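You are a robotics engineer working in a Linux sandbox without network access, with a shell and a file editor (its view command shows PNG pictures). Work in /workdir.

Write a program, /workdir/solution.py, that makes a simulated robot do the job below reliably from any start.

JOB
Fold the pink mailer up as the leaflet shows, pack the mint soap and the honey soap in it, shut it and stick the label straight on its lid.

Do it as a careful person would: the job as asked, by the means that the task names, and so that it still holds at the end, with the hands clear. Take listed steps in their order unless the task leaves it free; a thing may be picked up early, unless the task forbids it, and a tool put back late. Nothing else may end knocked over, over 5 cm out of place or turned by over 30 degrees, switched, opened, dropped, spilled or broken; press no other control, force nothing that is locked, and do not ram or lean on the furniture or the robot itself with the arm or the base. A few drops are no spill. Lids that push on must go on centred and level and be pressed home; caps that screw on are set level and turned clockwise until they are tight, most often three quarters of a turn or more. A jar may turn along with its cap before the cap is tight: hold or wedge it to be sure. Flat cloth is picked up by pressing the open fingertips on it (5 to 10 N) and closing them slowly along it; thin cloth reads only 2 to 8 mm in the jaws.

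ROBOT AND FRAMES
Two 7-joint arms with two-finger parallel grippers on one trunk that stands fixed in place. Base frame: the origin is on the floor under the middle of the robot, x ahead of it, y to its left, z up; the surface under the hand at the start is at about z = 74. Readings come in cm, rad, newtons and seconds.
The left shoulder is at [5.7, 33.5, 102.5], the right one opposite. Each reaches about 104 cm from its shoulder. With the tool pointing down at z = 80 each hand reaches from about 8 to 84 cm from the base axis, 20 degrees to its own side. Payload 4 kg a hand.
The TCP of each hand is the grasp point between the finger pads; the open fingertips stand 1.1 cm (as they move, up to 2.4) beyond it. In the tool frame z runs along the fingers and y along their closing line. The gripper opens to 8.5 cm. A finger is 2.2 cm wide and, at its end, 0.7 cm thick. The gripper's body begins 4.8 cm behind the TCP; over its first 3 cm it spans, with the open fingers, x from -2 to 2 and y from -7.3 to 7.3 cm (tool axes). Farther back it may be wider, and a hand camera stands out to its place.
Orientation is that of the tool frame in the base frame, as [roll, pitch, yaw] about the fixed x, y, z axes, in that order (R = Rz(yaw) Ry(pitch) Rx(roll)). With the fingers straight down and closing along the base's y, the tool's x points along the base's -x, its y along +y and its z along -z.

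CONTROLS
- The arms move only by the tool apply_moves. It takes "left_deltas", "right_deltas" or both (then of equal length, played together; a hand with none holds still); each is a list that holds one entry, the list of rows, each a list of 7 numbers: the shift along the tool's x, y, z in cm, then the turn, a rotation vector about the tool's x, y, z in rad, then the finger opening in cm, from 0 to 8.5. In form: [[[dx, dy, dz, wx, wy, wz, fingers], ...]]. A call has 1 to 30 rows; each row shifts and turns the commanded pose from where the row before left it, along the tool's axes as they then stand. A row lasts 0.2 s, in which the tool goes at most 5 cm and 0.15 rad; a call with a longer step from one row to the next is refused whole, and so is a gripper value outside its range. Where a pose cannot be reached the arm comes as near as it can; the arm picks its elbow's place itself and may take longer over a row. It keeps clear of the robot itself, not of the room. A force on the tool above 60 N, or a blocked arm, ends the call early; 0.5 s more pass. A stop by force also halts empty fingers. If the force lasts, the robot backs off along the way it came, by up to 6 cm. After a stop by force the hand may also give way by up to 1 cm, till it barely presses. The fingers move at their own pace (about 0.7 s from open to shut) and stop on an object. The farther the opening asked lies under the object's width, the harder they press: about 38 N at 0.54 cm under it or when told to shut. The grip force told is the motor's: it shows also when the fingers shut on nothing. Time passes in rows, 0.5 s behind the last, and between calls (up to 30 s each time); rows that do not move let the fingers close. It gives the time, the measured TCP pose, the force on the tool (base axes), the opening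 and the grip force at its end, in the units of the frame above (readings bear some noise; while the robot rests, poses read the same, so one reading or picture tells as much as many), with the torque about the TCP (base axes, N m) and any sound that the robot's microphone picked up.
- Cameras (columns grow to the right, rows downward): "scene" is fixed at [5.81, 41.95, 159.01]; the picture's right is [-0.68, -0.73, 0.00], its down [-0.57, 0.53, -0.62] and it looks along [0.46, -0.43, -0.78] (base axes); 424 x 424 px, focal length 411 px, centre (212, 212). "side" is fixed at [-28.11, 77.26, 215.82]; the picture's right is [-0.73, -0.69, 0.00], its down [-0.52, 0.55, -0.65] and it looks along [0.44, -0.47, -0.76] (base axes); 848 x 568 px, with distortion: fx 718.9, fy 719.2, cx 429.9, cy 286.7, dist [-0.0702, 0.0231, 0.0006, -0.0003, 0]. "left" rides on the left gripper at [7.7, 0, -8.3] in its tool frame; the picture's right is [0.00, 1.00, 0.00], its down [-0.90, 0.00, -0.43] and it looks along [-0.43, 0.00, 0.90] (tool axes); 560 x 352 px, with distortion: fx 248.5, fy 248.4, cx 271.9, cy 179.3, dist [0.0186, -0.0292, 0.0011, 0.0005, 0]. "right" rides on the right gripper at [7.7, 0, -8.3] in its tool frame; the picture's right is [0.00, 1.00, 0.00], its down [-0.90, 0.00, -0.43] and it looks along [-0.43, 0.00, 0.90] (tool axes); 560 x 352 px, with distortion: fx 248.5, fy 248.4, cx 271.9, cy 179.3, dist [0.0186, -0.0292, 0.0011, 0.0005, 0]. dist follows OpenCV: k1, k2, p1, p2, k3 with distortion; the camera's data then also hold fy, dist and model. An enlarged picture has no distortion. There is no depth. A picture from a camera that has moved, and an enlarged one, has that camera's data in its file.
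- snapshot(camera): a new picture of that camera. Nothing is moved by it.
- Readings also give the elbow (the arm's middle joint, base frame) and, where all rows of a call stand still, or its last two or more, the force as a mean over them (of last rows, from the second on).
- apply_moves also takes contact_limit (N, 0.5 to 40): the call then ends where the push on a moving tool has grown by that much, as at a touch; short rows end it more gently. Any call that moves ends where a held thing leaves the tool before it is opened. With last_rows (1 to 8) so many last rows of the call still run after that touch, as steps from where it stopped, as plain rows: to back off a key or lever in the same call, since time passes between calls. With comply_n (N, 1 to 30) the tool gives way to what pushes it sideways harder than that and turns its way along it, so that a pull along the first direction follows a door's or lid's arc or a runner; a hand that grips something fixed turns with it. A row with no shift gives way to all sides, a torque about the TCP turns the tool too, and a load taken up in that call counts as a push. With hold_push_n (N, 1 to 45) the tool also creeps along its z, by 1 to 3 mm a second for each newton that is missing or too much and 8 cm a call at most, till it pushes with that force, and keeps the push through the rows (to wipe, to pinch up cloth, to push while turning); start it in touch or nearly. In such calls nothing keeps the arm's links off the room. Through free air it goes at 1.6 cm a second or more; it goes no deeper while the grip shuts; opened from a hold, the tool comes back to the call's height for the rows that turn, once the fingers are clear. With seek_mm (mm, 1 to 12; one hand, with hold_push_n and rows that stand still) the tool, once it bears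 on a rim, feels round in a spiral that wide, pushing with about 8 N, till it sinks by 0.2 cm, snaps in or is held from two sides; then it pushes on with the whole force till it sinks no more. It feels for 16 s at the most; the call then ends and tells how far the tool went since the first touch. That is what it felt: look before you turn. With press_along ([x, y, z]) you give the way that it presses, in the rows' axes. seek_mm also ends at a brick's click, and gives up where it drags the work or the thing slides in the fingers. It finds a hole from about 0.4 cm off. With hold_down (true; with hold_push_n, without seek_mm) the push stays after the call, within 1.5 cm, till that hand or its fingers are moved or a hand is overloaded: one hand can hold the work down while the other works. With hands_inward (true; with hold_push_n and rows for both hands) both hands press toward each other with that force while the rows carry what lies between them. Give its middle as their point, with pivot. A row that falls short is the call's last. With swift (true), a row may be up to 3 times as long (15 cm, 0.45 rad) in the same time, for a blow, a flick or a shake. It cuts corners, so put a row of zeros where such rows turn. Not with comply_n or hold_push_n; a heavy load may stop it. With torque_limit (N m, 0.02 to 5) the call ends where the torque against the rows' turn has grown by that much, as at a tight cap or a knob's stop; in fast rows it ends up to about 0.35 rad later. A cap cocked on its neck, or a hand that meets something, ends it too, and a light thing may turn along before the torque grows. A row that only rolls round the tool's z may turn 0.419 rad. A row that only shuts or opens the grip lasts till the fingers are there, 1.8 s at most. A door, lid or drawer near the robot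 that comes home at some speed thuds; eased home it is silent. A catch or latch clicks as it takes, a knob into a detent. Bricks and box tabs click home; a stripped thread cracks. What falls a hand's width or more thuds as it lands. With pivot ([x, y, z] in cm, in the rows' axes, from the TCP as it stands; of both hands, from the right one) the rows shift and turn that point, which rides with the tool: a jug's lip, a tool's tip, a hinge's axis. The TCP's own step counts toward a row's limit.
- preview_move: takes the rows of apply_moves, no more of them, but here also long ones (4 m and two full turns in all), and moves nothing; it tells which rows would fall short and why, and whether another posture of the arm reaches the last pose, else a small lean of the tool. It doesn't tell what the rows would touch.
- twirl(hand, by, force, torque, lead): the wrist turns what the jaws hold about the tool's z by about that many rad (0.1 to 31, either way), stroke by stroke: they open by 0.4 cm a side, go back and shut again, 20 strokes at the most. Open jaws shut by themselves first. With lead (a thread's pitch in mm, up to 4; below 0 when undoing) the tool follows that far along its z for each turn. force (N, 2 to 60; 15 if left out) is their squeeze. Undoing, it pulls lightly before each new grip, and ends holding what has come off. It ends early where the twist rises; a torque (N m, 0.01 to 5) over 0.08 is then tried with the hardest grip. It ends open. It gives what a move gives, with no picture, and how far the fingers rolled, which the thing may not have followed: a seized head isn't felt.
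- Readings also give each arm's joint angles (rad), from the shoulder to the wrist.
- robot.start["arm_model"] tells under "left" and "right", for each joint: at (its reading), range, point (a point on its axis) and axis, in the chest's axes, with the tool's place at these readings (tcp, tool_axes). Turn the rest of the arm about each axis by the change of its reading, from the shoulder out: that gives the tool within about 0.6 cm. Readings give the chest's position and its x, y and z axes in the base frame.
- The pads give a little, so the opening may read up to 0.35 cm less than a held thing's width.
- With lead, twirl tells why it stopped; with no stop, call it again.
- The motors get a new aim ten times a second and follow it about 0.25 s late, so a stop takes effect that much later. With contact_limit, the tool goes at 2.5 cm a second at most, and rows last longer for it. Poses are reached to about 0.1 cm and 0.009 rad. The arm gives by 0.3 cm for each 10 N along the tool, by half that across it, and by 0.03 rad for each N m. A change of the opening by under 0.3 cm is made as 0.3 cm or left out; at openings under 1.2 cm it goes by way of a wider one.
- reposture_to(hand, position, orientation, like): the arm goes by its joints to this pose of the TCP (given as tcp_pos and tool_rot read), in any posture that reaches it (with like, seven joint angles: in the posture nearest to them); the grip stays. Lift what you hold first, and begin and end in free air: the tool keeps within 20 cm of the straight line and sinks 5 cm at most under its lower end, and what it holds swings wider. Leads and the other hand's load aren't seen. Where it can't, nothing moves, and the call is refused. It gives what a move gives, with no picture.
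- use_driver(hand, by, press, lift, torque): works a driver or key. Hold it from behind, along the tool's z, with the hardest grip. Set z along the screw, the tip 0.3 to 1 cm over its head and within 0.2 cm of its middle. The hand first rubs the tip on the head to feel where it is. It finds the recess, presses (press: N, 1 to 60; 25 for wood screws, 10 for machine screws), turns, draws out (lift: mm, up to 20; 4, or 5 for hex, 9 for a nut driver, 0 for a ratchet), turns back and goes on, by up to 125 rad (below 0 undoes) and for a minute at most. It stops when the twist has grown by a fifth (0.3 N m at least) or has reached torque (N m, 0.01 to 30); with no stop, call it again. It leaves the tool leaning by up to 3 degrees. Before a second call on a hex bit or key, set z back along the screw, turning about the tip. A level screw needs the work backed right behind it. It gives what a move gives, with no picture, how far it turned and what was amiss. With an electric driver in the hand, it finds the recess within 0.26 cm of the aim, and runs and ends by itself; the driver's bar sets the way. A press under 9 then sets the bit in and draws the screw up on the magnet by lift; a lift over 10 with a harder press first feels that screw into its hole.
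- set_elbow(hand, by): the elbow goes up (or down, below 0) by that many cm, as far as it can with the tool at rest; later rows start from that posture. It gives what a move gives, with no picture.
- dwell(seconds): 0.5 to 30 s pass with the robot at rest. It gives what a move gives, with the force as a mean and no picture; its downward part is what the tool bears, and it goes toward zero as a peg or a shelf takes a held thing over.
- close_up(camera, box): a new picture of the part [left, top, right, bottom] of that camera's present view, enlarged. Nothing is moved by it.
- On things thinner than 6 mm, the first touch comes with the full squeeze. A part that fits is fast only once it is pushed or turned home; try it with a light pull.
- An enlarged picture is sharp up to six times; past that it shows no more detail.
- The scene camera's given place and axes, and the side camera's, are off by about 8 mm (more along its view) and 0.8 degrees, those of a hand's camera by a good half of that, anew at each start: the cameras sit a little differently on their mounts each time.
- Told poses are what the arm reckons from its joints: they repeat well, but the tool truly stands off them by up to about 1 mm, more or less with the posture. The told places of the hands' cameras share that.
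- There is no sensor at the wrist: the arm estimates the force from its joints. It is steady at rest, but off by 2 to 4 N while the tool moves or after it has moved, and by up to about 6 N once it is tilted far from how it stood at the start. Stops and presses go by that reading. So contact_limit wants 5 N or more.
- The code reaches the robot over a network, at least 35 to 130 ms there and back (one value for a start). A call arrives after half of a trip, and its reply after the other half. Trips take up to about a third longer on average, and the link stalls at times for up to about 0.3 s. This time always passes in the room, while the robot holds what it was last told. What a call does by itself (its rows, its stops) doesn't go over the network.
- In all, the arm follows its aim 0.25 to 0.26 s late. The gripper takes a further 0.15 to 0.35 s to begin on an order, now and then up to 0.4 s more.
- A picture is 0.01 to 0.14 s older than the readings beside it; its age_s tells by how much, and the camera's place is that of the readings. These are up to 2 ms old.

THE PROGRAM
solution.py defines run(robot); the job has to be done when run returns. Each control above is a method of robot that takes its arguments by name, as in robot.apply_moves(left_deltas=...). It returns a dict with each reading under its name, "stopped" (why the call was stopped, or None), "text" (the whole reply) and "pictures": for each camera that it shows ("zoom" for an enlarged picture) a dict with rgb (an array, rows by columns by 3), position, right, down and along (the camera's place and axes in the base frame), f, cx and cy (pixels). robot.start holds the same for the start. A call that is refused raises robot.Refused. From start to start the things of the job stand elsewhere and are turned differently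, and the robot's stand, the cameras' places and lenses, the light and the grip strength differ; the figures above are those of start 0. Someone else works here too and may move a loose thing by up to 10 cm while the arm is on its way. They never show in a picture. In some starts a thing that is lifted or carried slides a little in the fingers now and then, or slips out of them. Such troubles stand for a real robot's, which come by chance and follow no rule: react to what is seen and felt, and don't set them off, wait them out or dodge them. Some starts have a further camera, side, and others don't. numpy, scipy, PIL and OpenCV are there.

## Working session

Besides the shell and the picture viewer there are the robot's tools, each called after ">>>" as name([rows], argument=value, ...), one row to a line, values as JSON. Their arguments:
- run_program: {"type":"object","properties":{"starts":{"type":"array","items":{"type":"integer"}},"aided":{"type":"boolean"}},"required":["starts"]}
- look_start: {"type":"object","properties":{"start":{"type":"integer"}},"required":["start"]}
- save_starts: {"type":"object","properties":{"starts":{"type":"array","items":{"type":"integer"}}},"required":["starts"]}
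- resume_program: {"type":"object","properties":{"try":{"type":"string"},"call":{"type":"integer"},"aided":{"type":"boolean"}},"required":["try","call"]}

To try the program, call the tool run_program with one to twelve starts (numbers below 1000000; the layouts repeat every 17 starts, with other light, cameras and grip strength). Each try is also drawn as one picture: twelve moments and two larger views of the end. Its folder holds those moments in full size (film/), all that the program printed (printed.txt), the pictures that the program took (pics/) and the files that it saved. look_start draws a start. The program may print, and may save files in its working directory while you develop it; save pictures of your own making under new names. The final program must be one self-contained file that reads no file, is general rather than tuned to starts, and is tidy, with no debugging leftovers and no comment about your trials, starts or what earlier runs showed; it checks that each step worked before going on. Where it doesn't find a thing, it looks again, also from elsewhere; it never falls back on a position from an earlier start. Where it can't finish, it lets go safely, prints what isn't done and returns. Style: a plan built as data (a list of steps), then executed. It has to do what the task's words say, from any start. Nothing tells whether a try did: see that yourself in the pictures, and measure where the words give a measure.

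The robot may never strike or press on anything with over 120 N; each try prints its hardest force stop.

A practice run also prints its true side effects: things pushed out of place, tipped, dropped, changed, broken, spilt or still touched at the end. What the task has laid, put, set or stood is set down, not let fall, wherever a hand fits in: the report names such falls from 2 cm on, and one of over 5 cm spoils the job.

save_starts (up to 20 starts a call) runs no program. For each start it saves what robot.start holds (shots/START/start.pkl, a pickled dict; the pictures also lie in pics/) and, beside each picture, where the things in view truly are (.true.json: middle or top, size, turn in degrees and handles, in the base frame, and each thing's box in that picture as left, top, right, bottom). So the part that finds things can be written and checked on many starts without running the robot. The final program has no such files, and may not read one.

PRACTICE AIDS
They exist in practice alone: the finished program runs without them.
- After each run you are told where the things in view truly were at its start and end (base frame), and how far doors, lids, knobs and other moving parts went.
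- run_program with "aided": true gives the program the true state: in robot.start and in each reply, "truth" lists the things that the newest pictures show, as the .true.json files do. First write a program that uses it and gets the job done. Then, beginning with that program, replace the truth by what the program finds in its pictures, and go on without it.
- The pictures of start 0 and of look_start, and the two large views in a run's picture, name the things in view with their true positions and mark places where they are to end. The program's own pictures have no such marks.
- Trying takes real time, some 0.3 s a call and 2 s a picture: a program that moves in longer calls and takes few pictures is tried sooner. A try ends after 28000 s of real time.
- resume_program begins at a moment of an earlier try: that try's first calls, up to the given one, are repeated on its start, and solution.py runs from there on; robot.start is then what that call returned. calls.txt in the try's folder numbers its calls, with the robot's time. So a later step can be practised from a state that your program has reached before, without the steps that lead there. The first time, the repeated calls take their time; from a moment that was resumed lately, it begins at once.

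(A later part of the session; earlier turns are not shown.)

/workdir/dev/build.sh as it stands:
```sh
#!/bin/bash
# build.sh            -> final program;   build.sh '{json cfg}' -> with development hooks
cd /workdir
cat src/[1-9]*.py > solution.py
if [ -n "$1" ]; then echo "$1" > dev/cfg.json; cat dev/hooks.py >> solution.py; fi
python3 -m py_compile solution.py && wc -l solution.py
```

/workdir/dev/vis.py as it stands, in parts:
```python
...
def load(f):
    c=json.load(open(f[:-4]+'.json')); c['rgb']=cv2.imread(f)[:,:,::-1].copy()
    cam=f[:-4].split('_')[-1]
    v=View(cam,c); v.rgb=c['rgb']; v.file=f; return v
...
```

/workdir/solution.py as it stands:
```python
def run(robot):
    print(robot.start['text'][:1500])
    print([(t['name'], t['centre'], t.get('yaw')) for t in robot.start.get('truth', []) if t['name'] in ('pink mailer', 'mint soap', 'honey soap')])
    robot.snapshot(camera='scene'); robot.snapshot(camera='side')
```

>>> resume_program(try="065_start115", call=56, aided=true)

```text
start 115: the program ran to its end; ended at 131 s after 2 calls; force stops 1, the hardest at 60 N; side effects: so mailer back is still touched; so mailer lid is still touched; so mailer left dust is still touched; picture: runs/067_start115/film.png
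truly, at the start (base frame, cm): pink mailer middle [45.2, 0.6, 74.1], turned -23.0 degrees; mint soap middle [37.2, 32.9, 75.0], turned -110.0 degrees; pink mailer inside top [45.4, 1.0, 74.2], turned -23.0 degrees; honey soap middle [59.7, 40.5, 75.0], turned 107.0 degrees; label middle [41.8, -31.9, 81.5], turned -79.0 degrees; pink mailer front wall middle [42.2, -6.4, 74.1], turned to 0.0 degrees (shut 90.0, open 0.0); pink mailer right front ear middle [52.3, -10.6, 74.1], turned to -0.0 degrees (shut 90.0, open 0.0); pink mailer left lid wing middle [41.7, 18.8, 74.1], turned to 0.0 degrees (shut 90.0, open 0.0); pink mailer tuck flap middle [54.1, 21.4, 74.1], turned to -0.0 degrees (shut 90.0, open 0.0); pink mailer right outer wall middle [56.2, -4.1, 74.1], turned to -0.0 degrees (shut 90.0, open 0.0); label stand middle [45.2, -31.2, 77.7], turned -79.0 degrees; pink mailer left front ear middle [32.2, -2.0, 74.1], turned to -0.0 degrees (shut 90.0, open 0.0); pink mailer right wall top middle [58.9, -5.3, 74.1], turned to -0.0 degrees (shut 90.0, open 0.0); pink mailer lid middle [51.2, 14.7, 74.1], turned to -0.0 degrees (shut 90.0, open 0.0); pink mailer right inner wall middle [61.7, -6.4, 74.1], turned to -0.0 degrees (shut 90.0, open 0.0); pink mailer left back ear middle [38.1, 11.8, 74.1], turned to 0.0 degrees (shut 90.0, open 0.0)
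truly, at the end (base frame, cm): pink mailer middle [42.8, 1.4, 74.1], turned -41.0 degrees; mint soap middle [44.0, 33.5, 75.0], turned -150.0 degrees; pink mailer inside top [43.1, 1.7, 74.2], turned -41.0 degrees; honey soap middle [59.7, 40.5, 75.0], turned 107.0 degrees; label middle [41.8, -31.9, 81.5], turned -79.0 degrees; pink mailer left back ear middle [39.5, 14.2, 74.1], turned to 0.0 degrees (shut 90.0, open 0.0); pink mailer right outer wall middle [51.8, -6.4, 74.1], turned to 0.0 degrees (shut 90.0, open 0.0); pink mailer left lid wing middle [45.1, 19.7, 74.1], turned to 0.0 degrees (shut 90.0, open 0.0); pink mailer right front ear middle [46.2, -11.5, 74.1], turned to 0.0 degrees (shut 90.0, open 0.0); pink mailer right wall top middle [54.1, -8.4, 74.1], turned to 0.0 degrees (shut 90.0, open 0.0); pink mailer back wall middle [47.9, 7.2, 74.1], turned to -0.0 degrees (shut 90.0, open 0.0); pink mailer front wall middle [37.8, -4.4, 74.1], turned to 0.1 degrees (shut 90.0, open 0.0); pink mailer lid middle [52.8, 12.9, 74.1], turned to 0.0 degrees (shut 90.0, open 0.0); pink mailer right inner wall middle [56.4, -10.3, 74.1], turned to 0.0 degrees (shut 90.0, open 0.0); pink mailer right back ear middle [56.0, -0.1, 74.1], turned to 0.1 degrees (shut 90.0, open 0.0); pink mailer left outer wall middle [33.8, 9.1, 74.1], turned to 0.0 degrees (shut 90.0, open 0.0)
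truly, parts that move: pink mailer front wall turns from 90 (shut) to 0 (open) degrees: 0 at the start, 0 to 0.1 on the way, 0.1 at the end; pink mailer right front ear turns from 90 (shut) to 0 (open) degrees: -0 at the start, -0 to -0 on the way, 0 at the end; pink mailer left lid wing turns from 90 (shut) to 0 (open) degrees: 0 at the start, 0 to 0 on the way, 0 at the end; pink mailer tuck flap turns from 90 (shut) to 0 (open) degrees: -0 at the start, -0 to -0 on the way, -0 at the end; pink mailer right outer wall turns from 90 (shut) to 0 (open) degrees: -0 at the start, -0 to -0 on the way, 0 at the end; pink mailer left front ear turns from 90 (shut) to 0 (open) degrees: -0 at the start, -0 to -0 on the way, -0 at the end; pink mailer right wall top turns from 90 (shut) to 0 (open) degrees: -0 at the start, -0 to -0 on the way, 0 at the end; pink mailer lid turns from 90 (shut) to 0 (open) degrees: -0 at the start, -0 to -0 on the way, 0 at the end
time: 130.8
left_tcp_pos: [43.56, 15.14, 76.61]
left_tool_rot: [3.138, 0.0, -2.304]
left_wrist_force: [-0.7, 1.4, 2.9]
left_moment: [-0.25, -0.22, -0.07]
left_grip_width: 0.0
left_gripper_force: 29.7
left_joint angles: [0.045, 0.784, -0.592, 1.939, 0.719, 0.642, 1.204]
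left_elbow: [35.5, 32.31, 132.5]
right_tcp_pos: [46.96, -6.19, 76.63]
right_tool_rot: [3.127, 0.007, 2.578]
right_wrist_force: [0.6, -0.6, -0.7]
right_moment: [0.07, 0.17, -0.03]
right_grip_width: 0.0
right_gripper_force: 22.1
right_joint angles: [0.288, 0.838, -0.464, 1.702, 0.534, 0.714, 1.552]
right_elbow: [36.0, -24.8, 130.81]
left joints allow a turn about the tool's z of: [2.269, -5.934]
right joints allow a turn about the tool's z of: [5.934, -1.92]
chest position: [-0.01, 0.0, 102.48]
chest axes: [[1.0, 0.0001, 0.0001], [-0.0001, 1.0, -0.0001], [-0.0001, 0.0001, 1.0]]
stops so far: 1, the hardest at 60 N
stopped in row 13 (left hand): the force on the tool passed its limit at 60 N (the readings are from after the stop); the commanded pose is now the measured one
[('pink mailer', [42.8, 1.4, 74.1], -41.0), ('mint soap', [44.0, 33.5, 75.0], -150.0), ('honey soap', [59.7, 40.5, 75.0], 107.0)]
```

```bash
cd /workdir && cp dev/clean_064.py solution.py && md5sum solution.py; ls shots | wc -l
```

```text
3693289d93216b75961df11b9dd484b3  solution.py
57
```

>>> save_starts(starts=[200,201,202,203,204,205,206,207,208,209,210,211,212,213,214,215,216,217,218,219])

```text
shots/200: start.pkl, pics/000_scene.true.json, pics/000_right.true.json, pics/000_left.true.json, pics/000_side.true.json
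shots/201: start.pkl, pics/000_scene.true.json, pics/000_right.true.json, pics/000_left.true.json, pics/000_side.true.json
shots/202: start.pkl, pics/000_scene.true.json, pics/000_right.true.json, pics/000_left.true.json, pics/000_side.true.json
shots/203: start.pkl, pics/000_scene.true.json, pics/000_right.true.json, pics/000_left.true.json, pics/000_side.true.json
shots/204: start.pkl, pics/000_scene.true.json, pics/000_right.true.json, pics/000_left.true.json, pics/000_side.true.json
shots/205: start.pkl, pics/000_scene.true.json, pics/000_right.true.json, pics/000_left.true.json, pics/000_side.true.json
shots/206: start.pkl, pics/000_scene.true.json, pics/000_right.true.json, pics/000_left.true.json, pics/000_side.true.json
shots/207: start.pkl, pics/000_scene.true.json, pics/000_right.true.json, pics/000_left.true.json, pics/000_side.true.json
shots/208: start.pkl, pics/000_scene.true.json, pics/000_right.true.json, pics/000_left.true.json, pics/000_side.true.json
shots/209: start.pkl, pics/000_scene.true.json, pics/000_right.true.json, pics/000_left.true.json, pics/000_side.true.json
shots/210: start.pkl, pics/000_scene.true.json, pics/000_right.true.json, pics/000_left.true.json, pics/000_side.true.json
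shots/211: start.pkl, pics/000_scene.true.json, pics/000_right.true.json, pics/000_left.true.json, pics/000_side.true.json
shots/212: start.pkl, pics/000_scene.true.json, pics/000_right.true.json, pics/000_left.true.json, pics/000_side.true.json
shots/213: start.pkl, pics/000_scene.true.json, pics/000_right.true.json, pics/000_left.true.json, pics/000_side.true.json
shots/214: start.pkl, pics/000_scene.true.json, pics/000_right.true.json, pics/000_left.true.json, pics/000_side.true.json
shots/215: start.pkl, pics/000_scene.true.json, pics/000_right.true.json, pics/000_left.true.json, pics/000_side.true.json
shots/216: start.pkl, pics/000_scene.true.json, pics/000_right.true.json, pics/000_left.true.json, pics/000_side.true.json
shots/217: start.pkl, pics/000_scene.true.json, pics/000_right.true.json, pics/000_left.true.json, pics/000_side.true.json
shots/218: start.pkl, pics/000_scene.true.json, pics/000_right.true.json, pics/000_left.true.json, pics/000_side.true.json
shots/219: start.pkl, pics/000_scene.true.json, pics/000_right.true.json, pics/000_left.true.json, pics/000_side.true.json
```

>>> save_starts(starts=[220,221,222,223,224,225,226,227,228,229,230,231,232,233,234,235,236,237,238,239])

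```text
shots/220: start.pkl, pics/000_scene.true.json, pics/000_right.true.json, pics/000_left.true.json, pics/000_side.true.json
shots/221: start.pkl, pics/000_scene.true.json, pics/000_right.true.json, pics/000_left.true.json, pics/000_side.true.json
shots/222: start.pkl, pics/000_scene.true.json, pics/000_right.true.json, pics/000_left.true.json, pics/000_side.true.json
shots/223: start.pkl, pics/000_scene.true.json, pics/000_right.true.json, pics/000_left.true.json, pics/000_side.true.json
shots/224: start.pkl, pics/000_scene.true.json, pics/000_right.true.json, pics/000_left.true.json, pics/000_side.true.json
shots/225: start.pkl, pics/000_scene.true.json, pics/000_right.true.json, pics/000_left.true.json, pics/000_side.true.json
shots/226: start.pkl, pics/000_scene.true.json, pics/000_right.true.json, pics/000_left.true.json, pics/000_side.true.json
shots/227: start.pkl, pics/000_scene.true.json, pics/000_right.true.json, pics/000_left.true.json, pics/000_side.true.json
shots/228: start.pkl, pics/000_scene.true.json, pics/000_right.true.json, pics/000_left.true.json, pics/000_side.true.json
shots/229: start.pkl, pics/000_scene.true.json, pics/000_right.true.json, pics/000_left.true.json, pics/000_side.true.json
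shots/230: start.pkl, pics/000_scene.true.json, pics/000_right.true.json, pics/000_left.true.json, pics/000_side.true.json
shots/231: start.pkl, pics/000_scene.true.json, pics/000_right.true.json, pics/000_left.true.json, pics/000_side.true.json
shots/232: start.pkl, pics/000_scene.true.json, pics/000_right.true.json, pics/000_left.true.json, pics/000_side.true.json
shots/233: start.pkl, pics/000_scene.true.json, pics/000_right.true.json, pics/000_left.true.json, pics/000_side.true.json
shots/234: start.pkl, pics/000_scene.true.json, pics/000_right.true.json, pics/000_left.true.json, pics/000_side.true.json
shots/235: start.pkl, pics/000_scene.true.json, pics/000_right.true.json, pics/000_left.true.json, pics/000_side.true.json
shots/236: start.pkl, pics/000_scene.true.json, pics/000_right.true.json, pics/000_left.true.json, pics/000_side.true.json
shots/237: start.pkl, pics/000_scene.true.json, pics/000_right.true.json, pics/000_left.true.json, pics/000_side.true.json
shots/238: start.pkl, pics/000_scene.true.json, pics/000_right.true.json, pics/000_left.true.json, pics/000_side.true.json
shots/239: start.pkl, pics/000_scene.true.json, pics/000_right.true.json, pics/000_left.true.json, pics/000_side.true.json
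```

>>> save_starts(starts=[240,241,242,243,244,245,246,247,248,249,250,251,252,253,254,255,256,257,258,259])

```text
shots/240: start.pkl, pics/000_scene.true.json, pics/000_right.true.json, pics/000_left.true.json, pics/000_side.true.json
shots/241: start.pkl, pics/000_scene.true.json, pics/000_right.true.json, pics/000_left.true.json, pics/000_side.true.json
shots/242: start.pkl, pics/000_scene.true.json, pics/000_right.true.json, pics/000_left.true.json, pics/000_side.true.json
shots/243: start.pkl, pics/000_scene.true.json, pics/000_right.true.json, pics/000_left.true.json, pics/000_side.true.json
shots/244: start.pkl, pics/000_scene.true.json, pics/000_right.true.json, pics/000_left.true.json, pics/000_side.true.json
shots/245: start.pkl, pics/000_scene.true.json, pics/000_right.true.json, pics/000_left.true.json, pics/000_side.true.json
shots/246: start.pkl, pics/000_scene.true.json, pics/000_right.true.json, pics/000_left.true.json, pics/000_side.true.json
shots/247: start.pkl, pics/000_scene.true.json, pics/000_right.true.json, pics/000_left.true.json, pics/000_side.true.json
shots/248: start.pkl, pics/000_scene.true.json, pics/000_right.true.json, pics/000_left.true.json, pics/000_side.true.json
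shots/249: start.pkl, pics/000_scene.true.json, pics/000_right.true.json, pics/000_left.true.json, pics/000_side.true.json
shots/250: start.pkl, pics/000_scene.true.json, pics/000_right.true.json, pics/000_left.true.json, pics/000_side.true.json
shots/251: start.pkl, pics/000_scene.true.json, pics/000_right.true.json, pics/000_left.true.json, pics/000_side.true.json
shots/252: start.pkl, pics/000_scene.true.json, pics/000_right.true.json, pics/000_left.true.json, pics/000_side.true.json
shots/253: start.pkl, pics/000_scene.true.json, pics/000_right.true.json, pics/000_left.true.json, pics/000_side.true.json
shots/254: start.pkl, pics/000_scene.true.json, pics/000_right.true.json, pics/000_left.true.json, pics/000_side.true.json
shots/255: start.pkl, pics/000_scene.true.json, pics/000_right.true.json, pics/000_left.true.json, pics/000_side.true.json
shots/256: start.pkl, pics/000_scene.true.json, pics/000_right.true.json, pics/000_left.true.json, pics/000_side.true.json
shots/257: start.pkl, pics/000_scene.true.json, pics/000_right.true.json, pics/000_left.true.json, pics/000_side.true.json
shots/258: start.pkl, pics/000_scene.true.json, pics/000_right.true.json, pics/000_left.true.json, pics/000_side.true.json
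shots/259: start.pkl, pics/000_scene.true.json, pics/000_right.true.json, pics/000_left.true.json, pics/000_side.true.json
```

>>> save_starts(starts=[260,261,262,263,264,265,266,267,268,269,270,271,272,273,274,275,276,277,278,279])

```text
shots/260: start.pkl, pics/000_scene.true.json, pics/000_right.true.json, pics/000_left.true.json, pics/000_side.true.json
shots/261: start.pkl, pics/000_scene.true.json, pics/000_right.true.json, pics/000_left.true.json, pics/000_side.true.json
shots/262: start.pkl, pics/000_scene.true.json, pics/000_right.true.json, pics/000_left.true.json, pics/000_side.true.json
shots/263: start.pkl, pics/000_scene.true.json, pics/000_right.true.json, pics/000_left.true.json, pics/000_side.true.json
shots/264: start.pkl, pics/000_scene.true.json, pics/000_right.true.json, pics/000_left.true.json, pics/000_side.true.json
shots/265: start.pkl, pics/000_scene.true.json, pics/000_right.true.json, pics/000_left.true.json, pics/000_side.true.json
shots/266: start.pkl, pics/000_scene.true.json, pics/000_right.true.json, pics/000_left.true.json, pics/000_side.true.json
shots/267: start.pkl, pics/000_scene.true.json, pics/000_right.true.json, pics/000_left.true.json, pics/000_side.true.json
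shots/268: start.pkl, pics/000_scene.true.json, pics/000_right.true.json, pics/000_left.true.json, pics/000_side.true.json
shots/269: start.pkl, pics/000_scene.true.json, pics/000_right.true.json, pics/000_left.true.json, pics/000_side.true.json
shots/270: start.pkl, pics/000_scene.true.json, pics/000_right.true.json, pics/000_left.true.json, pics/000_side.true.json
shots/271: start.pkl, pics/000_scene.true.json, pics/000_right.true.json, pics/000_left.true.json, pics/000_side.true.json
shots/272: start.pkl, pics/000_scene.true.json, pics/000_right.true.json, pics/000_left.true.json, pics/000_side.true.json
shots/273: start.pkl, pics/000_scene.true.json, pics/000_right.true.json, pics/000_left.true.json, pics/000_side.true.json
shots/274: start.pkl, pics/000_scene.true.json, pics/000_right.true.json, pics/000_left.true.json, pics/000_side.true.json
shots/275: start.pkl, pics/000_scene.true.json, pics/000_right.true.json, pics/000_left.true.json, pics/000_side.true.json
shots/276: start.pkl, pics/000_scene.true.json, pics/000_right.true.json, pics/000_left.true.json, pics/000_side.true.json
shots/277: start.pkl, pics/000_scene.true.json, pics/000_right.true.json, pics/000_left.true.json, pics/000_side.true.json
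shots/278: start.pkl, pics/000_scene.true.json, pics/000_right.true.json, pics/000_left.true.json, pics/000_side.true.json
shots/279: start.pkl, pics/000_scene.true.json, pics/000_right.true.json, pics/000_left.true.json, pics/000_side.true.json
```

```bash
cd /workdir && cat > dev/camstats.py <<'EOF'
import pickle, glob, numpy as np, cv2, sys
rows=[]
for f in glob.glob('shots/*/start.pkl'):
    n=int(f.split('/')[1]); st=pickle.load(open(f,'rb'))
    for cam in ('left','right'):
        rgb=st['pictures'][cam]['rgb']; sm=cv2.GaussianBlur(rgb.astype(np.float32),(0,0),0.7)
        log=np.log(sm+1); red,blue,light=log[...,0]-log[...,1],log[...,2]-log[...,1],log[...,1]
        table=(red-blue>0.45)&(light>3.9)
        clip=np.clip((sm[...,0]-246)/6,0,1).mean()
        g=rgb[...,1].astype(np.float32); noise=np.median(np.abs(g-cv2.medianBlur(rgb[...,1].copy(),3))[table]) if table.any() else 0
        noise=(g-cv2.GaussianBlur(g,(0,0),1))[table].std() if table.any() else 0
        rows.append((n,cam,clip,table.mean(),np.exp(np.median(light[table])) if table.any() else 0,np.median(red[table]),np.median(blue[table]),noise))
print(len(rows),'cameras')
fmt=lambda r:'%d%s clip%.2f tab%.2f G%.0f r%.2f b%.2f n%.1f'%(r[0],r[1][0],*r[2:])
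for name,k,rev in (('clipped',2,1),('bright',4,1),('dark',4,0),('red hi',5,1),('red lo',5,0),('blue hi',6,1),('blue lo',6,0),('noisy',7,1)):
    print(name,' | '.join(fmt(r) for r in sorted(rows,key=lambda r:r[k],reverse=bool(rev))[:4]))
EOF
python3 dev/camstats.py
```

```text
274 cameras
clipped 12r clip0.85 tab0.33 G219 r0.15 b-0.42 n3.8 | 267l clip0.71 tab0.45 G206 r0.22 b-0.38 n1.7 | 264r clip0.24 tab0.54 G154 r0.29 b-0.45 n1.5 | 207r clip0.24 tab0.55 G152 r0.33 b-0.45 n2.7
bright 12r clip0.85 tab0.33 G219 r0.15 b-0.42 n3.8 | 267l clip0.71 tab0.45 G206 r0.22 b-0.38 n1.7 | 19l clip0.19 tab0.37 G157 r0.25 b-0.35 n1.5 | 256l clip0.18 tab0.45 G156 r0.27 b-0.38 n1.8
dark 233r clip0.00 tab0.51 G85 r0.34 b-0.45 n1.5 | 247l clip0.00 tab0.47 G85 r0.30 b-0.40 n2.2 | 229r clip0.00 tab0.54 G89 r0.31 b-0.44 n1.3 | 236l clip0.00 tab0.51 G89 r0.30 b-0.41 n1.2
red hi 269r clip0.01 tab0.56 G105 r0.40 b-0.51 n1.6 | 213l clip0.01 tab0.55 G120 r0.40 b-0.50 n3.5 | 1015l clip0.00 tab0.54 G96 r0.38 b-0.54 n1.7 | 217l clip0.00 tab0.48 G103 r0.37 b-0.44 n1.5
red lo 12r clip0.85 tab0.33 G219 r0.15 b-0.42 n3.8 | 4r clip0.00 tab0.16 G139 r0.17 b-0.30 n1.6 | 241l clip0.01 tab0.35 G150 r0.20 b-0.36 n1.5 | 15l clip0.00 tab0.40 G122 r0.21 b-0.36 n1.5
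blue hi 4r clip0.00 tab0.16 G139 r0.17 b-0.30 n1.6 | 209r clip0.00 tab0.42 G105 r0.26 b-0.32 n1.3 | 1009r clip0.00 tab0.48 G119 r0.32 b-0.33 n1.6 | 255l clip0.00 tab0.48 G110 r0.29 b-0.33 n1.1
blue lo 1015l clip0.00 tab0.54 G96 r0.38 b-0.54 n1.7 | 230r clip0.00 tab0.43 G105 r0.37 b-0.52 n3.6 | 230l clip0.00 tab0.46 G104 r0.37 b-0.52 n2.5 | 220l clip0.00 tab0.51 G96 r0.37 b-0.51 n2.5
noisy 12r clip0.85 tab0.33 G219 r0.15 b-0.42 n3.8 | 230r clip0.00 tab0.43 G105 r0.37 b-0.52 n3.6 | 213l clip0.01 tab0.55 G120 r0.40 b-0.50 n3.5 | 273r clip0.23 tab0.47 G149 r0.29 b-0.45 n3.1
```

```bash
cd /workdir; dev/build.sh '{}'
```

```text
1655 solution.py
```

>>> run_program(starts=[267,264,256,247,213], aided=true)

```text
start 267: the program ran to its end; ended at 55 s after 35 calls; force stops 0; side effects: none; picture: runs/072_start267/film.png
truly, at the start (base frame, cm): pink mailer middle [50.7, 1.3, 74.1], turned 178.0 degrees; mint soap middle [51.0, 21.1, 75.0], turned -113.0 degrees; pink mailer inside top [50.7, 0.9, 74.2], turned 178.0 degrees; honey soap middle [63.9, 22.3, 75.0], turned -167.0 degrees; label middle [58.9, -34.9, 81.5], turned -92.0 degrees; pink mailer tuck flap middle [50.0, -21.2, 74.1], turned to -0.0 degrees (shut 90.0, open 0.0); pink mailer lid middle [50.2, -13.9, 74.1], turned to -0.0 degrees (shut 90.0, open 0.0); pink mailer front wall middle [50.9, 9.0, 74.1], turned to 0.0 degrees (shut 90.0, open 0.0); pink mailer right lid wing middle [39.9, -13.7, 74.1], turned to 0.0 degrees (shut 90.0, open 0.0); label stand middle [62.4, -35.0, 77.7], turned -92.0 degrees; pink mailer left lid wing middle [60.5, -14.4, 74.1], turned to 0.0 degrees (shut 90.0, open 0.0); pink mailer right front ear middle [39.9, 9.2, 74.1], turned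 to -0.0 degrees (shut 90.0, open 0.0); pink mailer left front ear middle [61.9, 8.5, 74.1], turned to -0.0 degrees (shut 90.0, open 0.0); pink mailer back wall middle [50.4, -6.4, 74.1], turned to -0.0 degrees (shut 90.0, open 0.0); pink mailer right back ear middle [39.5, -5.8, 74.1], turned to 0.0 degrees (shut 90.0, open 0.0); pink mailer left back ear middle [61.4, -6.5, 74.1], turned to 0.0 degrees (shut 90.0, open 0.0)
truly, at the end (base frame, cm): pink mailer middle [50.7, 1.3, 74.1], turned 178.0 degrees; mint soap middle [51.0, 21.1, 75.0], turned -113.0 degrees; pink mailer inside top [50.7, 0.9, 74.2], turned 178.0 degrees; honey soap middle [63.9, 22.3, 75.0], turned -167.0 degrees; label middle [58.9, -34.9, 81.5], turned -92.0 degrees; pink mailer front wall middle [50.9, 9.0, 74.1], turned to 0.0 degrees (shut 90.0, open 0.0); pink mailer left front ear middle [61.9, 8.5, 74.1], turned to -0.0 degrees (shut 90.0, open 0.0); pink mailer left outer wall middle [62.6, 1.0, 74.1], turned to -0.0 degrees (shut 90.0, open 0.0); pink mailer right front ear middle [39.9, 9.2, 74.1], turned to -0.0 degrees (shut 90.0, open 0.0); pink mailer left wall top middle [65.6, 0.9, 74.1], turned to -0.0 degrees (shut 90.0, open 0.0); pink mailer tuck flap middle [50.0, -21.2, 74.1], turned to -0.0 degrees (shut 90.0, open 0.0); pink mailer left inner wall middle [68.5, 0.8, 74.1], turned to -0.0 degrees (shut 90.0, open 0.0); pink mailer back wall middle [50.4, -6.4, 74.1], turned to -0.0 degrees (shut 90.0, open 0.0); pink mailer right outer wall middle [38.8, 1.7, 74.1], turned to -0.0 degrees (shut 90.0, open 0.0); pink mailer left back ear middle [61.4, -6.5, 74.1], turned to 0.0 degrees (shut 90.0, open 0.0); pink mailer lid middle [50.2, -13.9, 74.1], turned to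 -0.0 degrees (shut 90.0, open 0.0)
truly, parts that move: pink mailer tuck flap turns from 90 (shut) to 0 (open) degrees: -0 at the start, -0 to -0 on the way, -0 at the end; pink mailer lid turns from 90 (shut) to 0 (open) degrees: -0 at the start, -0 to -0 on the way, -0 at the end; pink mailer front wall turns from 90 (shut) to 0 (open) degrees: 0 at the start, 0 to 0 on the way, 0 at the end; pink mailer right lid wing turns from 90 (shut) to 0 (open) degrees: 0 at the start, 0 to 0 on the way, 0 at the end; pink mailer left lid wing turns from 90 (shut) to 0 (open) degrees: 0 at the start, 0 to 0 on the way, 0 at the end; pink mailer right front ear turns from 90 (shut) to 0 (open) degrees: -0 at the start, -0 to -0 on the way, -0 at the end; pink mailer left front ear turns from 90 (shut) to 0 (open) degrees: -0 at the start, -0 to -0 on the way, -0 at the end; pink mailer back wall turns from 90 (shut) to 0 (open) degrees: -0 at the start, -0 to -0 on the way, -0 at the end
move the mint soap out of the way: the mint soap is not to be seen
move the mint soap out of the way: the mint soap is not to be seen
move the mint soap out of the way: the mint soap is not to be seen
move the mint soap out of the way: the mint soap is not to be seen
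FAILED move the mint soap out of the way

start 264: the program ran to its end; ended at 894 s after 463 calls; force stops 0; side effects: none; picture: runs/072_start264/film.png
truly, at the start (base frame, cm): pink mailer middle [43.5, -0.4, 74.1], turned -150.0 degrees; mint soap middle [48.1, 23.7, 75.0], turned -151.0 degrees; pink mailer inside top [43.7, -0.7, 74.2], turned -150.0 degrees; honey soap middle [37.5, 18.0, 75.0], turned 16.0 degrees; label middle [40.9, -40.8, 81.5], turned -72.0 degrees; pink mailer left front ear middle [49.3, 11.6, 74.1], turned to -0.0 degrees (shut 90.0, open 0.0); pink mailer right lid wing middle [42.1, -18.8, 74.1], turned to 0.0 degrees (shut 90.0, open 0.0); pink mailer right back ear middle [37.7, -12.3, 74.1], turned to 0.0 degrees (shut 90.0, open 0.0); pink mailer left wall top middle [56.5, 7.0, 74.1], turned to -0.0 degrees (shut 90.0, open 0.0); pink mailer left inner wall middle [59.1, 8.5, 74.1], turned to -0.0 degrees (shut 90.0, open 0.0); pink mailer left outer wall middle [53.9, 5.5, 74.1], turned to -0.0 degrees (shut 90.0, open 0.0); pink mailer lid middle [51.1, -13.7, 74.1], turned to -0.0 degrees (shut 90.0, open 0.0); pink mailer back wall middle [47.3, -7.1, 74.1], turned to -0.0 degrees (shut 90.0, open 0.0); pink mailer tuck flap middle [54.7, -20.0, 74.1], turned to -0.0 degrees (shut 90.0, open 0.0); pink mailer front wall middle [39.7, 6.3, 74.1], turned to 0.0 degrees (shut 90.0, open 0.0); pink mailer right outer wall middle [33.2, -6.2, 74.1], turned to -0.0 degrees (shut 90.0, open 0.0)
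truly, at the end (base frame, cm): pink mailer middle [48.7, -3.1, 74.1], turned -90.0 degrees; mint soap middle [49.1, 1.6, 75.2], turned 177.0 degrees; pink mailer inside top [49.1, -3.1, 74.2], turned -90.0 degrees; honey soap middle [48.9, -5.1, 75.2], turned -180.0 degrees; label middle [48.5, -5.3, 79.6], turned -91.0 degrees; pink mailer left wall top middle [48.7, 5.8, 79.7], turned to 88.6 degrees (shut 90.0, open 0.0); pink mailer right wall top middle [48.7, -12.0, 79.7], turned to 88.1 degrees (shut 90.0, open 0.0); pink mailer left outer wall middle [48.7, 6.0, 76.9], turned to 89.5 degrees (shut 90.0, open 0.0); pink mailer right outer wall middle [48.7, -12.2, 76.9], turned to 89.5 degrees (shut 90.0, open 0.0); pink mailer left lid wing middle [48.7, 5.2, 77.4], turned to 89.0 degrees (shut 90.0, open 0.0); pink mailer right lid wing middle [48.7, -11.4, 77.4], turned to 89.0 degrees (shut 90.0, open 0.0); pink mailer left back ear middle [51.4, 5.8, 76.7], turned to 89.4 degrees (shut 90.0, open 0.0); pink mailer right back ear middle [51.5, -12.0, 76.7], turned to 89.4 degrees (shut 90.0, open 0.0); label stand middle [44.2, -39.7, 77.7], turned -72.0 degrees; pink mailer left inner wall middle [48.7, 5.5, 77.0], turned to 90.7 degrees (shut 90.0, open 0.0); pink mailer right inner wall middle [48.7, -11.7, 77.0], turned to 91.2 degrees (shut 90.0, open 0.0)
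truly, parts that move: pink mailer left front ear turns from 90 (shut) to 0 (open) degrees: -0 at the start, -6 to 160.7 on the way, 89.4 at the end; pink mailer right lid wing turns from 90 (shut) to 0 (open) degrees: 0 at the start, 0 to 164.8 on the way, 89 at the end; pink mailer right back ear turns from 90 (shut) to 0 (open) degrees: 0 at the start, -23.2 to 156.4 on the way, 89.4 at the end; pink mailer left wall top turns from 90 (shut) to 0 (open) degrees: -0 at the start, -0 to 102.3 on the way, 88.6 at the end; pink mailer left inner wall turns from 90 (shut) to 0 (open) degrees: -0 at the start, -0 to 106.3 on the way, 90.7 at the end; pink mailer left outer wall turns from 90 (shut) to 0 (open) degrees: -0 at the start, -0.1 to 90.4 on the way, 89.5 at the end; pink mailer lid turns from 90 (shut) to 0 (open) degrees: -0 at the start, -2.5 to 91.5 on the way, 91.5 at the end; pink mailer back wall turns from 90 (shut) to 0 (open) degrees: -0 at the start, -0 to 150.3 on the way, 91 at the end
DONE call 463 t893

start 256: the program ran to its end; ended at 861 s after 449 calls; force stops 0; side effects: none; picture: runs/072_start256/film.png
truly, at the start (base frame, cm): pink mailer middle [44.2, 3.5, 74.1], turned -73.0 degrees; mint soap middle [58.9, 30.0, 75.0], turned 132.0 degrees; pink mailer inside top [44.6, 3.6, 74.2], turned -73.0 degrees; honey soap middle [47.2, 33.5, 75.0], turned 43.0 degrees; label middle [59.0, -26.0, 81.5], turned -76.0 degrees; pink mailer right inner wall middle [49.5, -13.6, 74.1], turned to -0.0 degrees (shut 90.0, open 0.0); pink mailer right wall top middle [48.6, -10.8, 74.1], turned to -0.0 degrees (shut 90.0, open 0.0); label stand middle [62.3, -25.1, 77.7], turned -76.0 degrees; pink mailer left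 lid wing middle [55.8, 17.9, 74.1], turned to 0.0 degrees (shut 90.0, open 0.0); pink mailer right outer wall middle [47.7, -7.9, 74.1], turned to -0.0 degrees (shut 90.0, open 0.0); pink mailer right back ear middle [54.6, -4.7, 74.1], turned to 0.0 degrees (shut 90.0, open 0.0); pink mailer left back ear middle [48.1, 16.2, 74.1], turned to 0.0 degrees (shut 90.0, open 0.0); pink mailer right front ear middle [40.3, -9.2, 74.1], turned to -0.0 degrees (shut 90.0, open 0.0); pink mailer left inner wall middle [38.9, 20.6, 74.1], turned to -0.0 degrees (shut 90.0, open 0.0); pink mailer left wall top middle [39.8, 17.8, 74.1], turned to -0.0 degrees (shut 90.0, open 0.0); pink mailer right lid wing middle [62.0, -1.8, 74.1], turned to 0.0 degrees (shut 90.0, open 0.0)
truly, at the end (base frame, cm): pink mailer middle [48.7, 10.9, 74.1], turned -89.0 degrees; mint soap middle [49.0, 15.4, 75.2], turned 179.0 degrees; pink mailer inside top [49.1, 10.9, 74.2], turned -89.0 degrees; honey soap middle [49.1, 8.8, 75.2], turned 1.0 degrees; label middle [48.6, 8.6, 79.6], turned -89.0 degrees; pink mailer left wall top middle [48.5, 19.8, 79.7], turned to 88.3 degrees (shut 90.0, open 0.0); pink mailer right wall top middle [48.9, 2.0, 79.7], turned to 88.3 degrees (shut 90.0, open 0.0); pink mailer left outer wall middle [48.5, 20.0, 76.9], turned to 89.5 degrees (shut 90.0, open 0.0); pink mailer left lid wing middle [48.6, 19.2, 77.4], turned to 89.0 degrees (shut 90.0, open 0.0); pink mailer right outer wall middle [48.9, 1.8, 76.9], turned to 89.5 degrees (shut 90.0, open 0.0); pink mailer right lid wing middle [48.9, 2.6, 77.4], turned to 89.0 degrees (shut 90.0, open 0.0); pink mailer left back ear middle [51.3, 19.8, 76.7], turned to 89.4 degrees (shut 90.0, open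 0.0); pink mailer left inner wall middle [48.5, 19.5, 77.0], turned to 90.9 degrees (shut 90.0, open 0.0); pink mailer right back ear middle [51.6, 2.1, 76.7], turned to 89.4 degrees (shut 90.0, open 0.0); pink mailer right inner wall middle [48.9, 2.3, 77.0], turned to 90.9 degrees (shut 90.0, open 0.0); label stand middle [62.3, -25.1, 77.7], turned -76.0 degrees
truly, parts that move: pink mailer right inner wall turns from 90 (shut) to 0 (open) degrees: -0 at the start, -0 to 106 on the way, 90.9 at the end; pink mailer right wall top turns from 90 (shut) to 0 (open) degrees: -0 at the start, -0 to 101.3 on the way, 88.3 at the end; pink mailer left lid wing turns from 90 (shut) to 0 (open) degrees: 0 at the start, -0.4 to 166.1 on the way, 89 at the end; pink mailer right outer wall turns from 90 (shut) to 0 (open) degrees: -0 at the start, -0 to 90.4 on the way, 89.5 at the end; pink mailer right back ear turns from 90 (shut) to 0 (open) degrees: 0 at the start, -21.9 to 156.8 on the way, 89.4 at the end; pink mailer left back ear turns from 90 (shut) to 0 (open) degrees: 0 at the start, -21.9 to 157.5 on the way, 89.4 at the end; pink mailer right front ear turns from 90 (shut) to 0 (open) degrees: -0 at the start, -6.6 to 160.1 on the way, 89.4 at the end; pink mailer left inner wall turns from 90 (shut) to 0 (open) degrees: -0 at the start, -0 to 107.2 on the way, 90.9 at the end
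DONE call 449 t860

start 247: the program ran to its end; ended at 861 s after 461 calls; force stops 0; side effects: none; picture: runs/072_start247/film.png
truly, at the start (base frame, cm): pink mailer middle [43.5, -0.4, 74.1], turned -150.0 degrees; mint soap middle [48.1, 23.7, 75.0], turned -151.0 degrees; pink mailer inside top [43.7, -0.7, 74.2], turned -150.0 degrees; honey soap middle [37.5, 18.0, 75.0], turned 16.0 degrees; label middle [40.8, -40.8, 81.5], turned -72.0 degrees; pink mailer tuck flap middle [54.7, -20.0, 74.1], turned to -0.0 degrees (shut 90.0, open 0.0); pink mailer lid middle [51.1, -13.7, 74.1], turned to -0.0 degrees (shut 90.0, open 0.0); pink mailer left front ear middle [49.3, 11.6, 74.1], turned to -0.0 degrees (shut 90.0, open 0.0); pink mailer right lid wing middle [42.1, -18.9, 74.1], turned to 0.0 degrees (shut 90.0, open 0.0); pink mailer back wall middle [47.3, -7.1, 74.1], turned to -0.0 degrees (shut 90.0, open 0.0); pink mailer left lid wing middle [60.1, -8.7, 74.1], turned to 0.0 degrees (shut 90.0, open 0.0); pink mailer right back ear middle [37.7, -12.3, 74.1], turned to 0.0 degrees (shut 90.0, open 0.0); pink mailer left wall top middle [56.5, 7.0, 74.1], turned to -0.0 degrees (shut 90.0, open 0.0); pink mailer left inner wall middle [59.1, 8.5, 74.1], turned to -0.0 degrees (shut 90.0, open 0.0); pink mailer left outer wall middle [53.9, 5.5, 74.1], turned to -0.0 degrees (shut 90.0, open 0.0); mailer leaflet middle [74.6, -7.7, 87.3], turned -87.0 degrees
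truly, at the end (base frame, cm): pink mailer middle [49.0, -3.1, 74.1], turned -91.0 degrees; mint soap middle [49.4, 1.4, 75.2], turned 176.0 degrees; pink mailer inside top [49.4, -3.1, 74.2], turned -91.0 degrees; honey soap middle [49.0, -5.2, 75.2], turned 179.0 degrees; label middle [48.9, -5.4, 79.6], turned -92.0 degrees; pink mailer left wall top middle [49.2, 5.7, 79.7], turned to 88.2 degrees (shut 90.0, open 0.0); pink mailer right wall top middle [48.9, -12.0, 79.7], turned to 89.1 degrees (shut 90.0, open 0.0); pink mailer left outer wall middle [49.2, 6.0, 76.9], turned to 89.5 degrees (shut 90.0, open 0.0); pink mailer left lid wing middle [49.2, 5.2, 77.4], turned to 89.0 degrees (shut 90.0, open 0.0); pink mailer right outer wall middle [48.9, -12.2, 76.9], turned to 89.5 degrees (shut 90.0, open 0.0); pink mailer right lid wing middle [48.9, -11.4, 77.4], turned to 88.9 degrees (shut 90.0, open 0.0); pink mailer right back ear middle [51.6, -12.0, 76.7], turned to 89.4 degrees (shut 90.0, open 0.0); pink mailer left back ear middle [51.9, 5.7, 76.7], turned to 89.4 degrees (shut 90.0, open 0.0); pink mailer left inner wall middle [49.2, 5.5, 77.0], turned to 91.0 degrees (shut 90.0, open 0.0); label stand middle [44.2, -39.7, 77.7], turned -72.0 degrees; pink mailer right inner wall middle [48.9, -11.7, 77.0], turned to 90.2 degrees (shut 90.0, open 0.0)
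truly, parts that move: pink mailer tuck flap turns from 90 (shut) to 0 (open) degrees: -0 at the start, -0 to 113.8 on the way, 88 at the end; pink mailer lid turns from 90 (shut) to 0 (open) degrees: -0 at the start, -2.5 to 91.5 on the way, 91.5 at the end; pink mailer left front ear turns from 90 (shut) to 0 (open) degrees: -0 at the start, -7 to 160.6 on the way, 89.4 at the end; pink mailer right lid wing turns from 90 (shut) to 0 (open) degrees: 0 at the start, 0 to 164.6 on the way, 88.9 at the end; pink mailer back wall turns from 90 (shut) to 0 (open) degrees: -0 at the start, -0 to 150.3 on the way, 91 at the end; pink mailer left lid wing turns from 90 (shut) to 0 (open) degrees: 0 at the start, -0.5 to 172 on the way, 89 at the end; pink mailer right back ear turns from 90 (shut) to 0 (open) degrees: 0 at the start, -23.1 to 156.4 on the way, 89.4 at the end; pink mailer left wall top turns from 90 (shut) to 0 (open) degrees: -0 at the start, -0 to 103.2 on the way, 88.2 at the end
DONE call 461 t860

start 213: the program ran to its end; ended at 897 s after 461 calls; force stops 0; side effects: none; picture: runs/072_start213/film.png
truly, at the start (base frame, cm): pink mailer middle [43.5, -0.4, 74.1], turned -150.0 degrees; mint soap middle [48.1, 23.7, 75.0], turned -151.0 degrees; pink mailer inside top [43.7, -0.7, 74.2], turned -150.0 degrees; honey soap middle [37.5, 18.0, 75.0], turned 16.0 degrees; label middle [40.9, -40.8, 81.5], turned -72.0 degrees; pink mailer tuck flap middle [54.7, -20.0, 74.1], turned to -0.0 degrees (shut 90.0, open 0.0); pink mailer lid middle [51.1, -13.7, 74.1], turned to -0.0 degrees (shut 90.0, open 0.0); pink mailer left front ear middle [49.3, 11.6, 74.1], turned to -0.0 degrees (shut 90.0, open 0.0); pink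 mailer right lid wing middle [42.1, -18.8, 74.1], turned to 0.0 degrees (shut 90.0, open 0.0); pink mailer back wall middle [47.3, -7.1, 74.1], turned to -0.0 degrees (shut 90.0, open 0.0); pink mailer left wall top middle [56.5, 7.0, 74.1], turned to -0.0 degrees (shut 90.0, open 0.0); pink mailer left inner wall middle [59.1, 8.5, 74.1], turned to -0.0 degrees (shut 90.0, open 0.0); pink mailer left outer wall middle [53.9, 5.5, 74.1], turned to -0.0 degrees (shut 90.0, open 0.0); pink mailer left lid wing middle [60.1, -8.6, 74.1], turned to 0.0 degrees (shut 90.0, open 0.0); mailer leaflet middle [74.6, -7.7, 87.3], turned -87.0 degrees; pink mailer right back ear middle [37.7, -12.3, 74.1], turned to 0.0 degrees (shut 90.0, open 0.0)
truly, at the end (base frame, cm): pink mailer middle [48.6, -3.2, 74.1], turned -92.0 degrees; mint soap middle [49.0, 1.4, 75.2], turned 176.0 degrees; pink mailer inside top [49.0, -3.2, 74.2], turned -92.0 degrees; honey soap middle [48.7, -5.2, 75.2], turned 177.0 degrees; label middle [48.5, -5.4, 79.6], turned -95.0 degrees; pink mailer left wall top middle [49.0, 5.6, 79.7], turned to 88.2 degrees (shut 90.0, open 0.0); pink mailer right wall top middle [48.3, -12.1, 79.7], turned to 88.1 degrees (shut 90.0, open 0.0); pink mailer left outer wall middle [49.0, 5.9, 76.9], turned to 89.5 degrees (shut 90.0, open 0.0); pink mailer left lid wing middle [49.0, 5.1, 77.4], turned to 89.0 degrees (shut 90.0, open 0.0); label stand middle [44.2, -39.7, 77.7], turned -72.0 degrees; pink mailer left inner wall middle [49.0, 5.4, 77.0], turned to 91.0 degrees (shut 90.0, open 0.0); pink mailer left back ear middle [51.8, 5.5, 76.7], turned to 89.4 degrees (shut 90.0, open 0.0); pink mailer right outer wall middle [48.3, -12.3, 76.9], turned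 to 89.5 degrees (shut 90.0, open 0.0); pink mailer right lid wing middle [48.3, -11.5, 77.4], turned to 89.0 degrees (shut 90.0, open 0.0); pink mailer right back ear middle [51.0, -12.2, 76.7], turned to 89.4 degrees (shut 90.0, open 0.0); pink mailer right inner wall middle [48.3, -11.8, 77.0], turned to 91.1 degrees (shut 90.0, open 0.0)
truly, parts that move: pink mailer tuck flap turns from 90 (shut) to 0 (open) degrees: -0 at the start, -0 to 112.1 on the way, 88 at the end; pink mailer lid turns from 90 (shut) to 0 (open) degrees: -0 at the start, -2.6 to 91.5 on the way, 91.5 at the end; pink mailer left front ear turns from 90 (shut) to 0 (open) degrees: -0 at the start, -6.8 to 162 on the way, 89.4 at the end; pink mailer right lid wing turns from 90 (shut) to 0 (open) degrees: 0 at the start, 0 to 168.3 on the way, 89 at the end; pink mailer back wall turns from 90 (shut) to 0 (open) degrees: -0 at the start, -0 to 149.9 on the way, 91 at the end; pink mailer left wall top turns from 90 (shut) to 0 (open) degrees: -0 at the start, -0 to 102.8 on the way, 88.2 at the end; pink mailer left inner wall turns from 90 (shut) to 0 (open) degrees: -0 at the start, -0 to 105.6 on the way, 91 at the end; pink mailer left outer wall turns from 90 (shut) to 0 (open) degrees: -0 at the start, -0.1 to 90.3 on the way, 89.5 at the end
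DONE call 461 t896
```

```bash
cd /workdir && cp dev/clean_064.py solution.py && md5sum solution.py dev/clean_064.py && wc -l solution.py src/* && ls runs | tail -20
```

```text
3693289d93216b75961df11b9dd484b3  solution.py
3693289d93216b75961df11b9dd484b3  dev/clean_064.py
  1505 solution.py
   199 src/1_geometry.py
   250 src/2_sight.py
   153 src/3_hands.py
   679 src/4_job.py
   149 src/5_label.py
    75 src/6_plan.py
  3010 total
063_start107
064_start108
064_start109
064_start110
064_start111
064_start112
064_start113
065_start114
065_start115
065_start116
065_start117
065_start118
065_start123
066_start115
067_start115
072_start213
072_start247
072_start256
072_start264
072_start267
```

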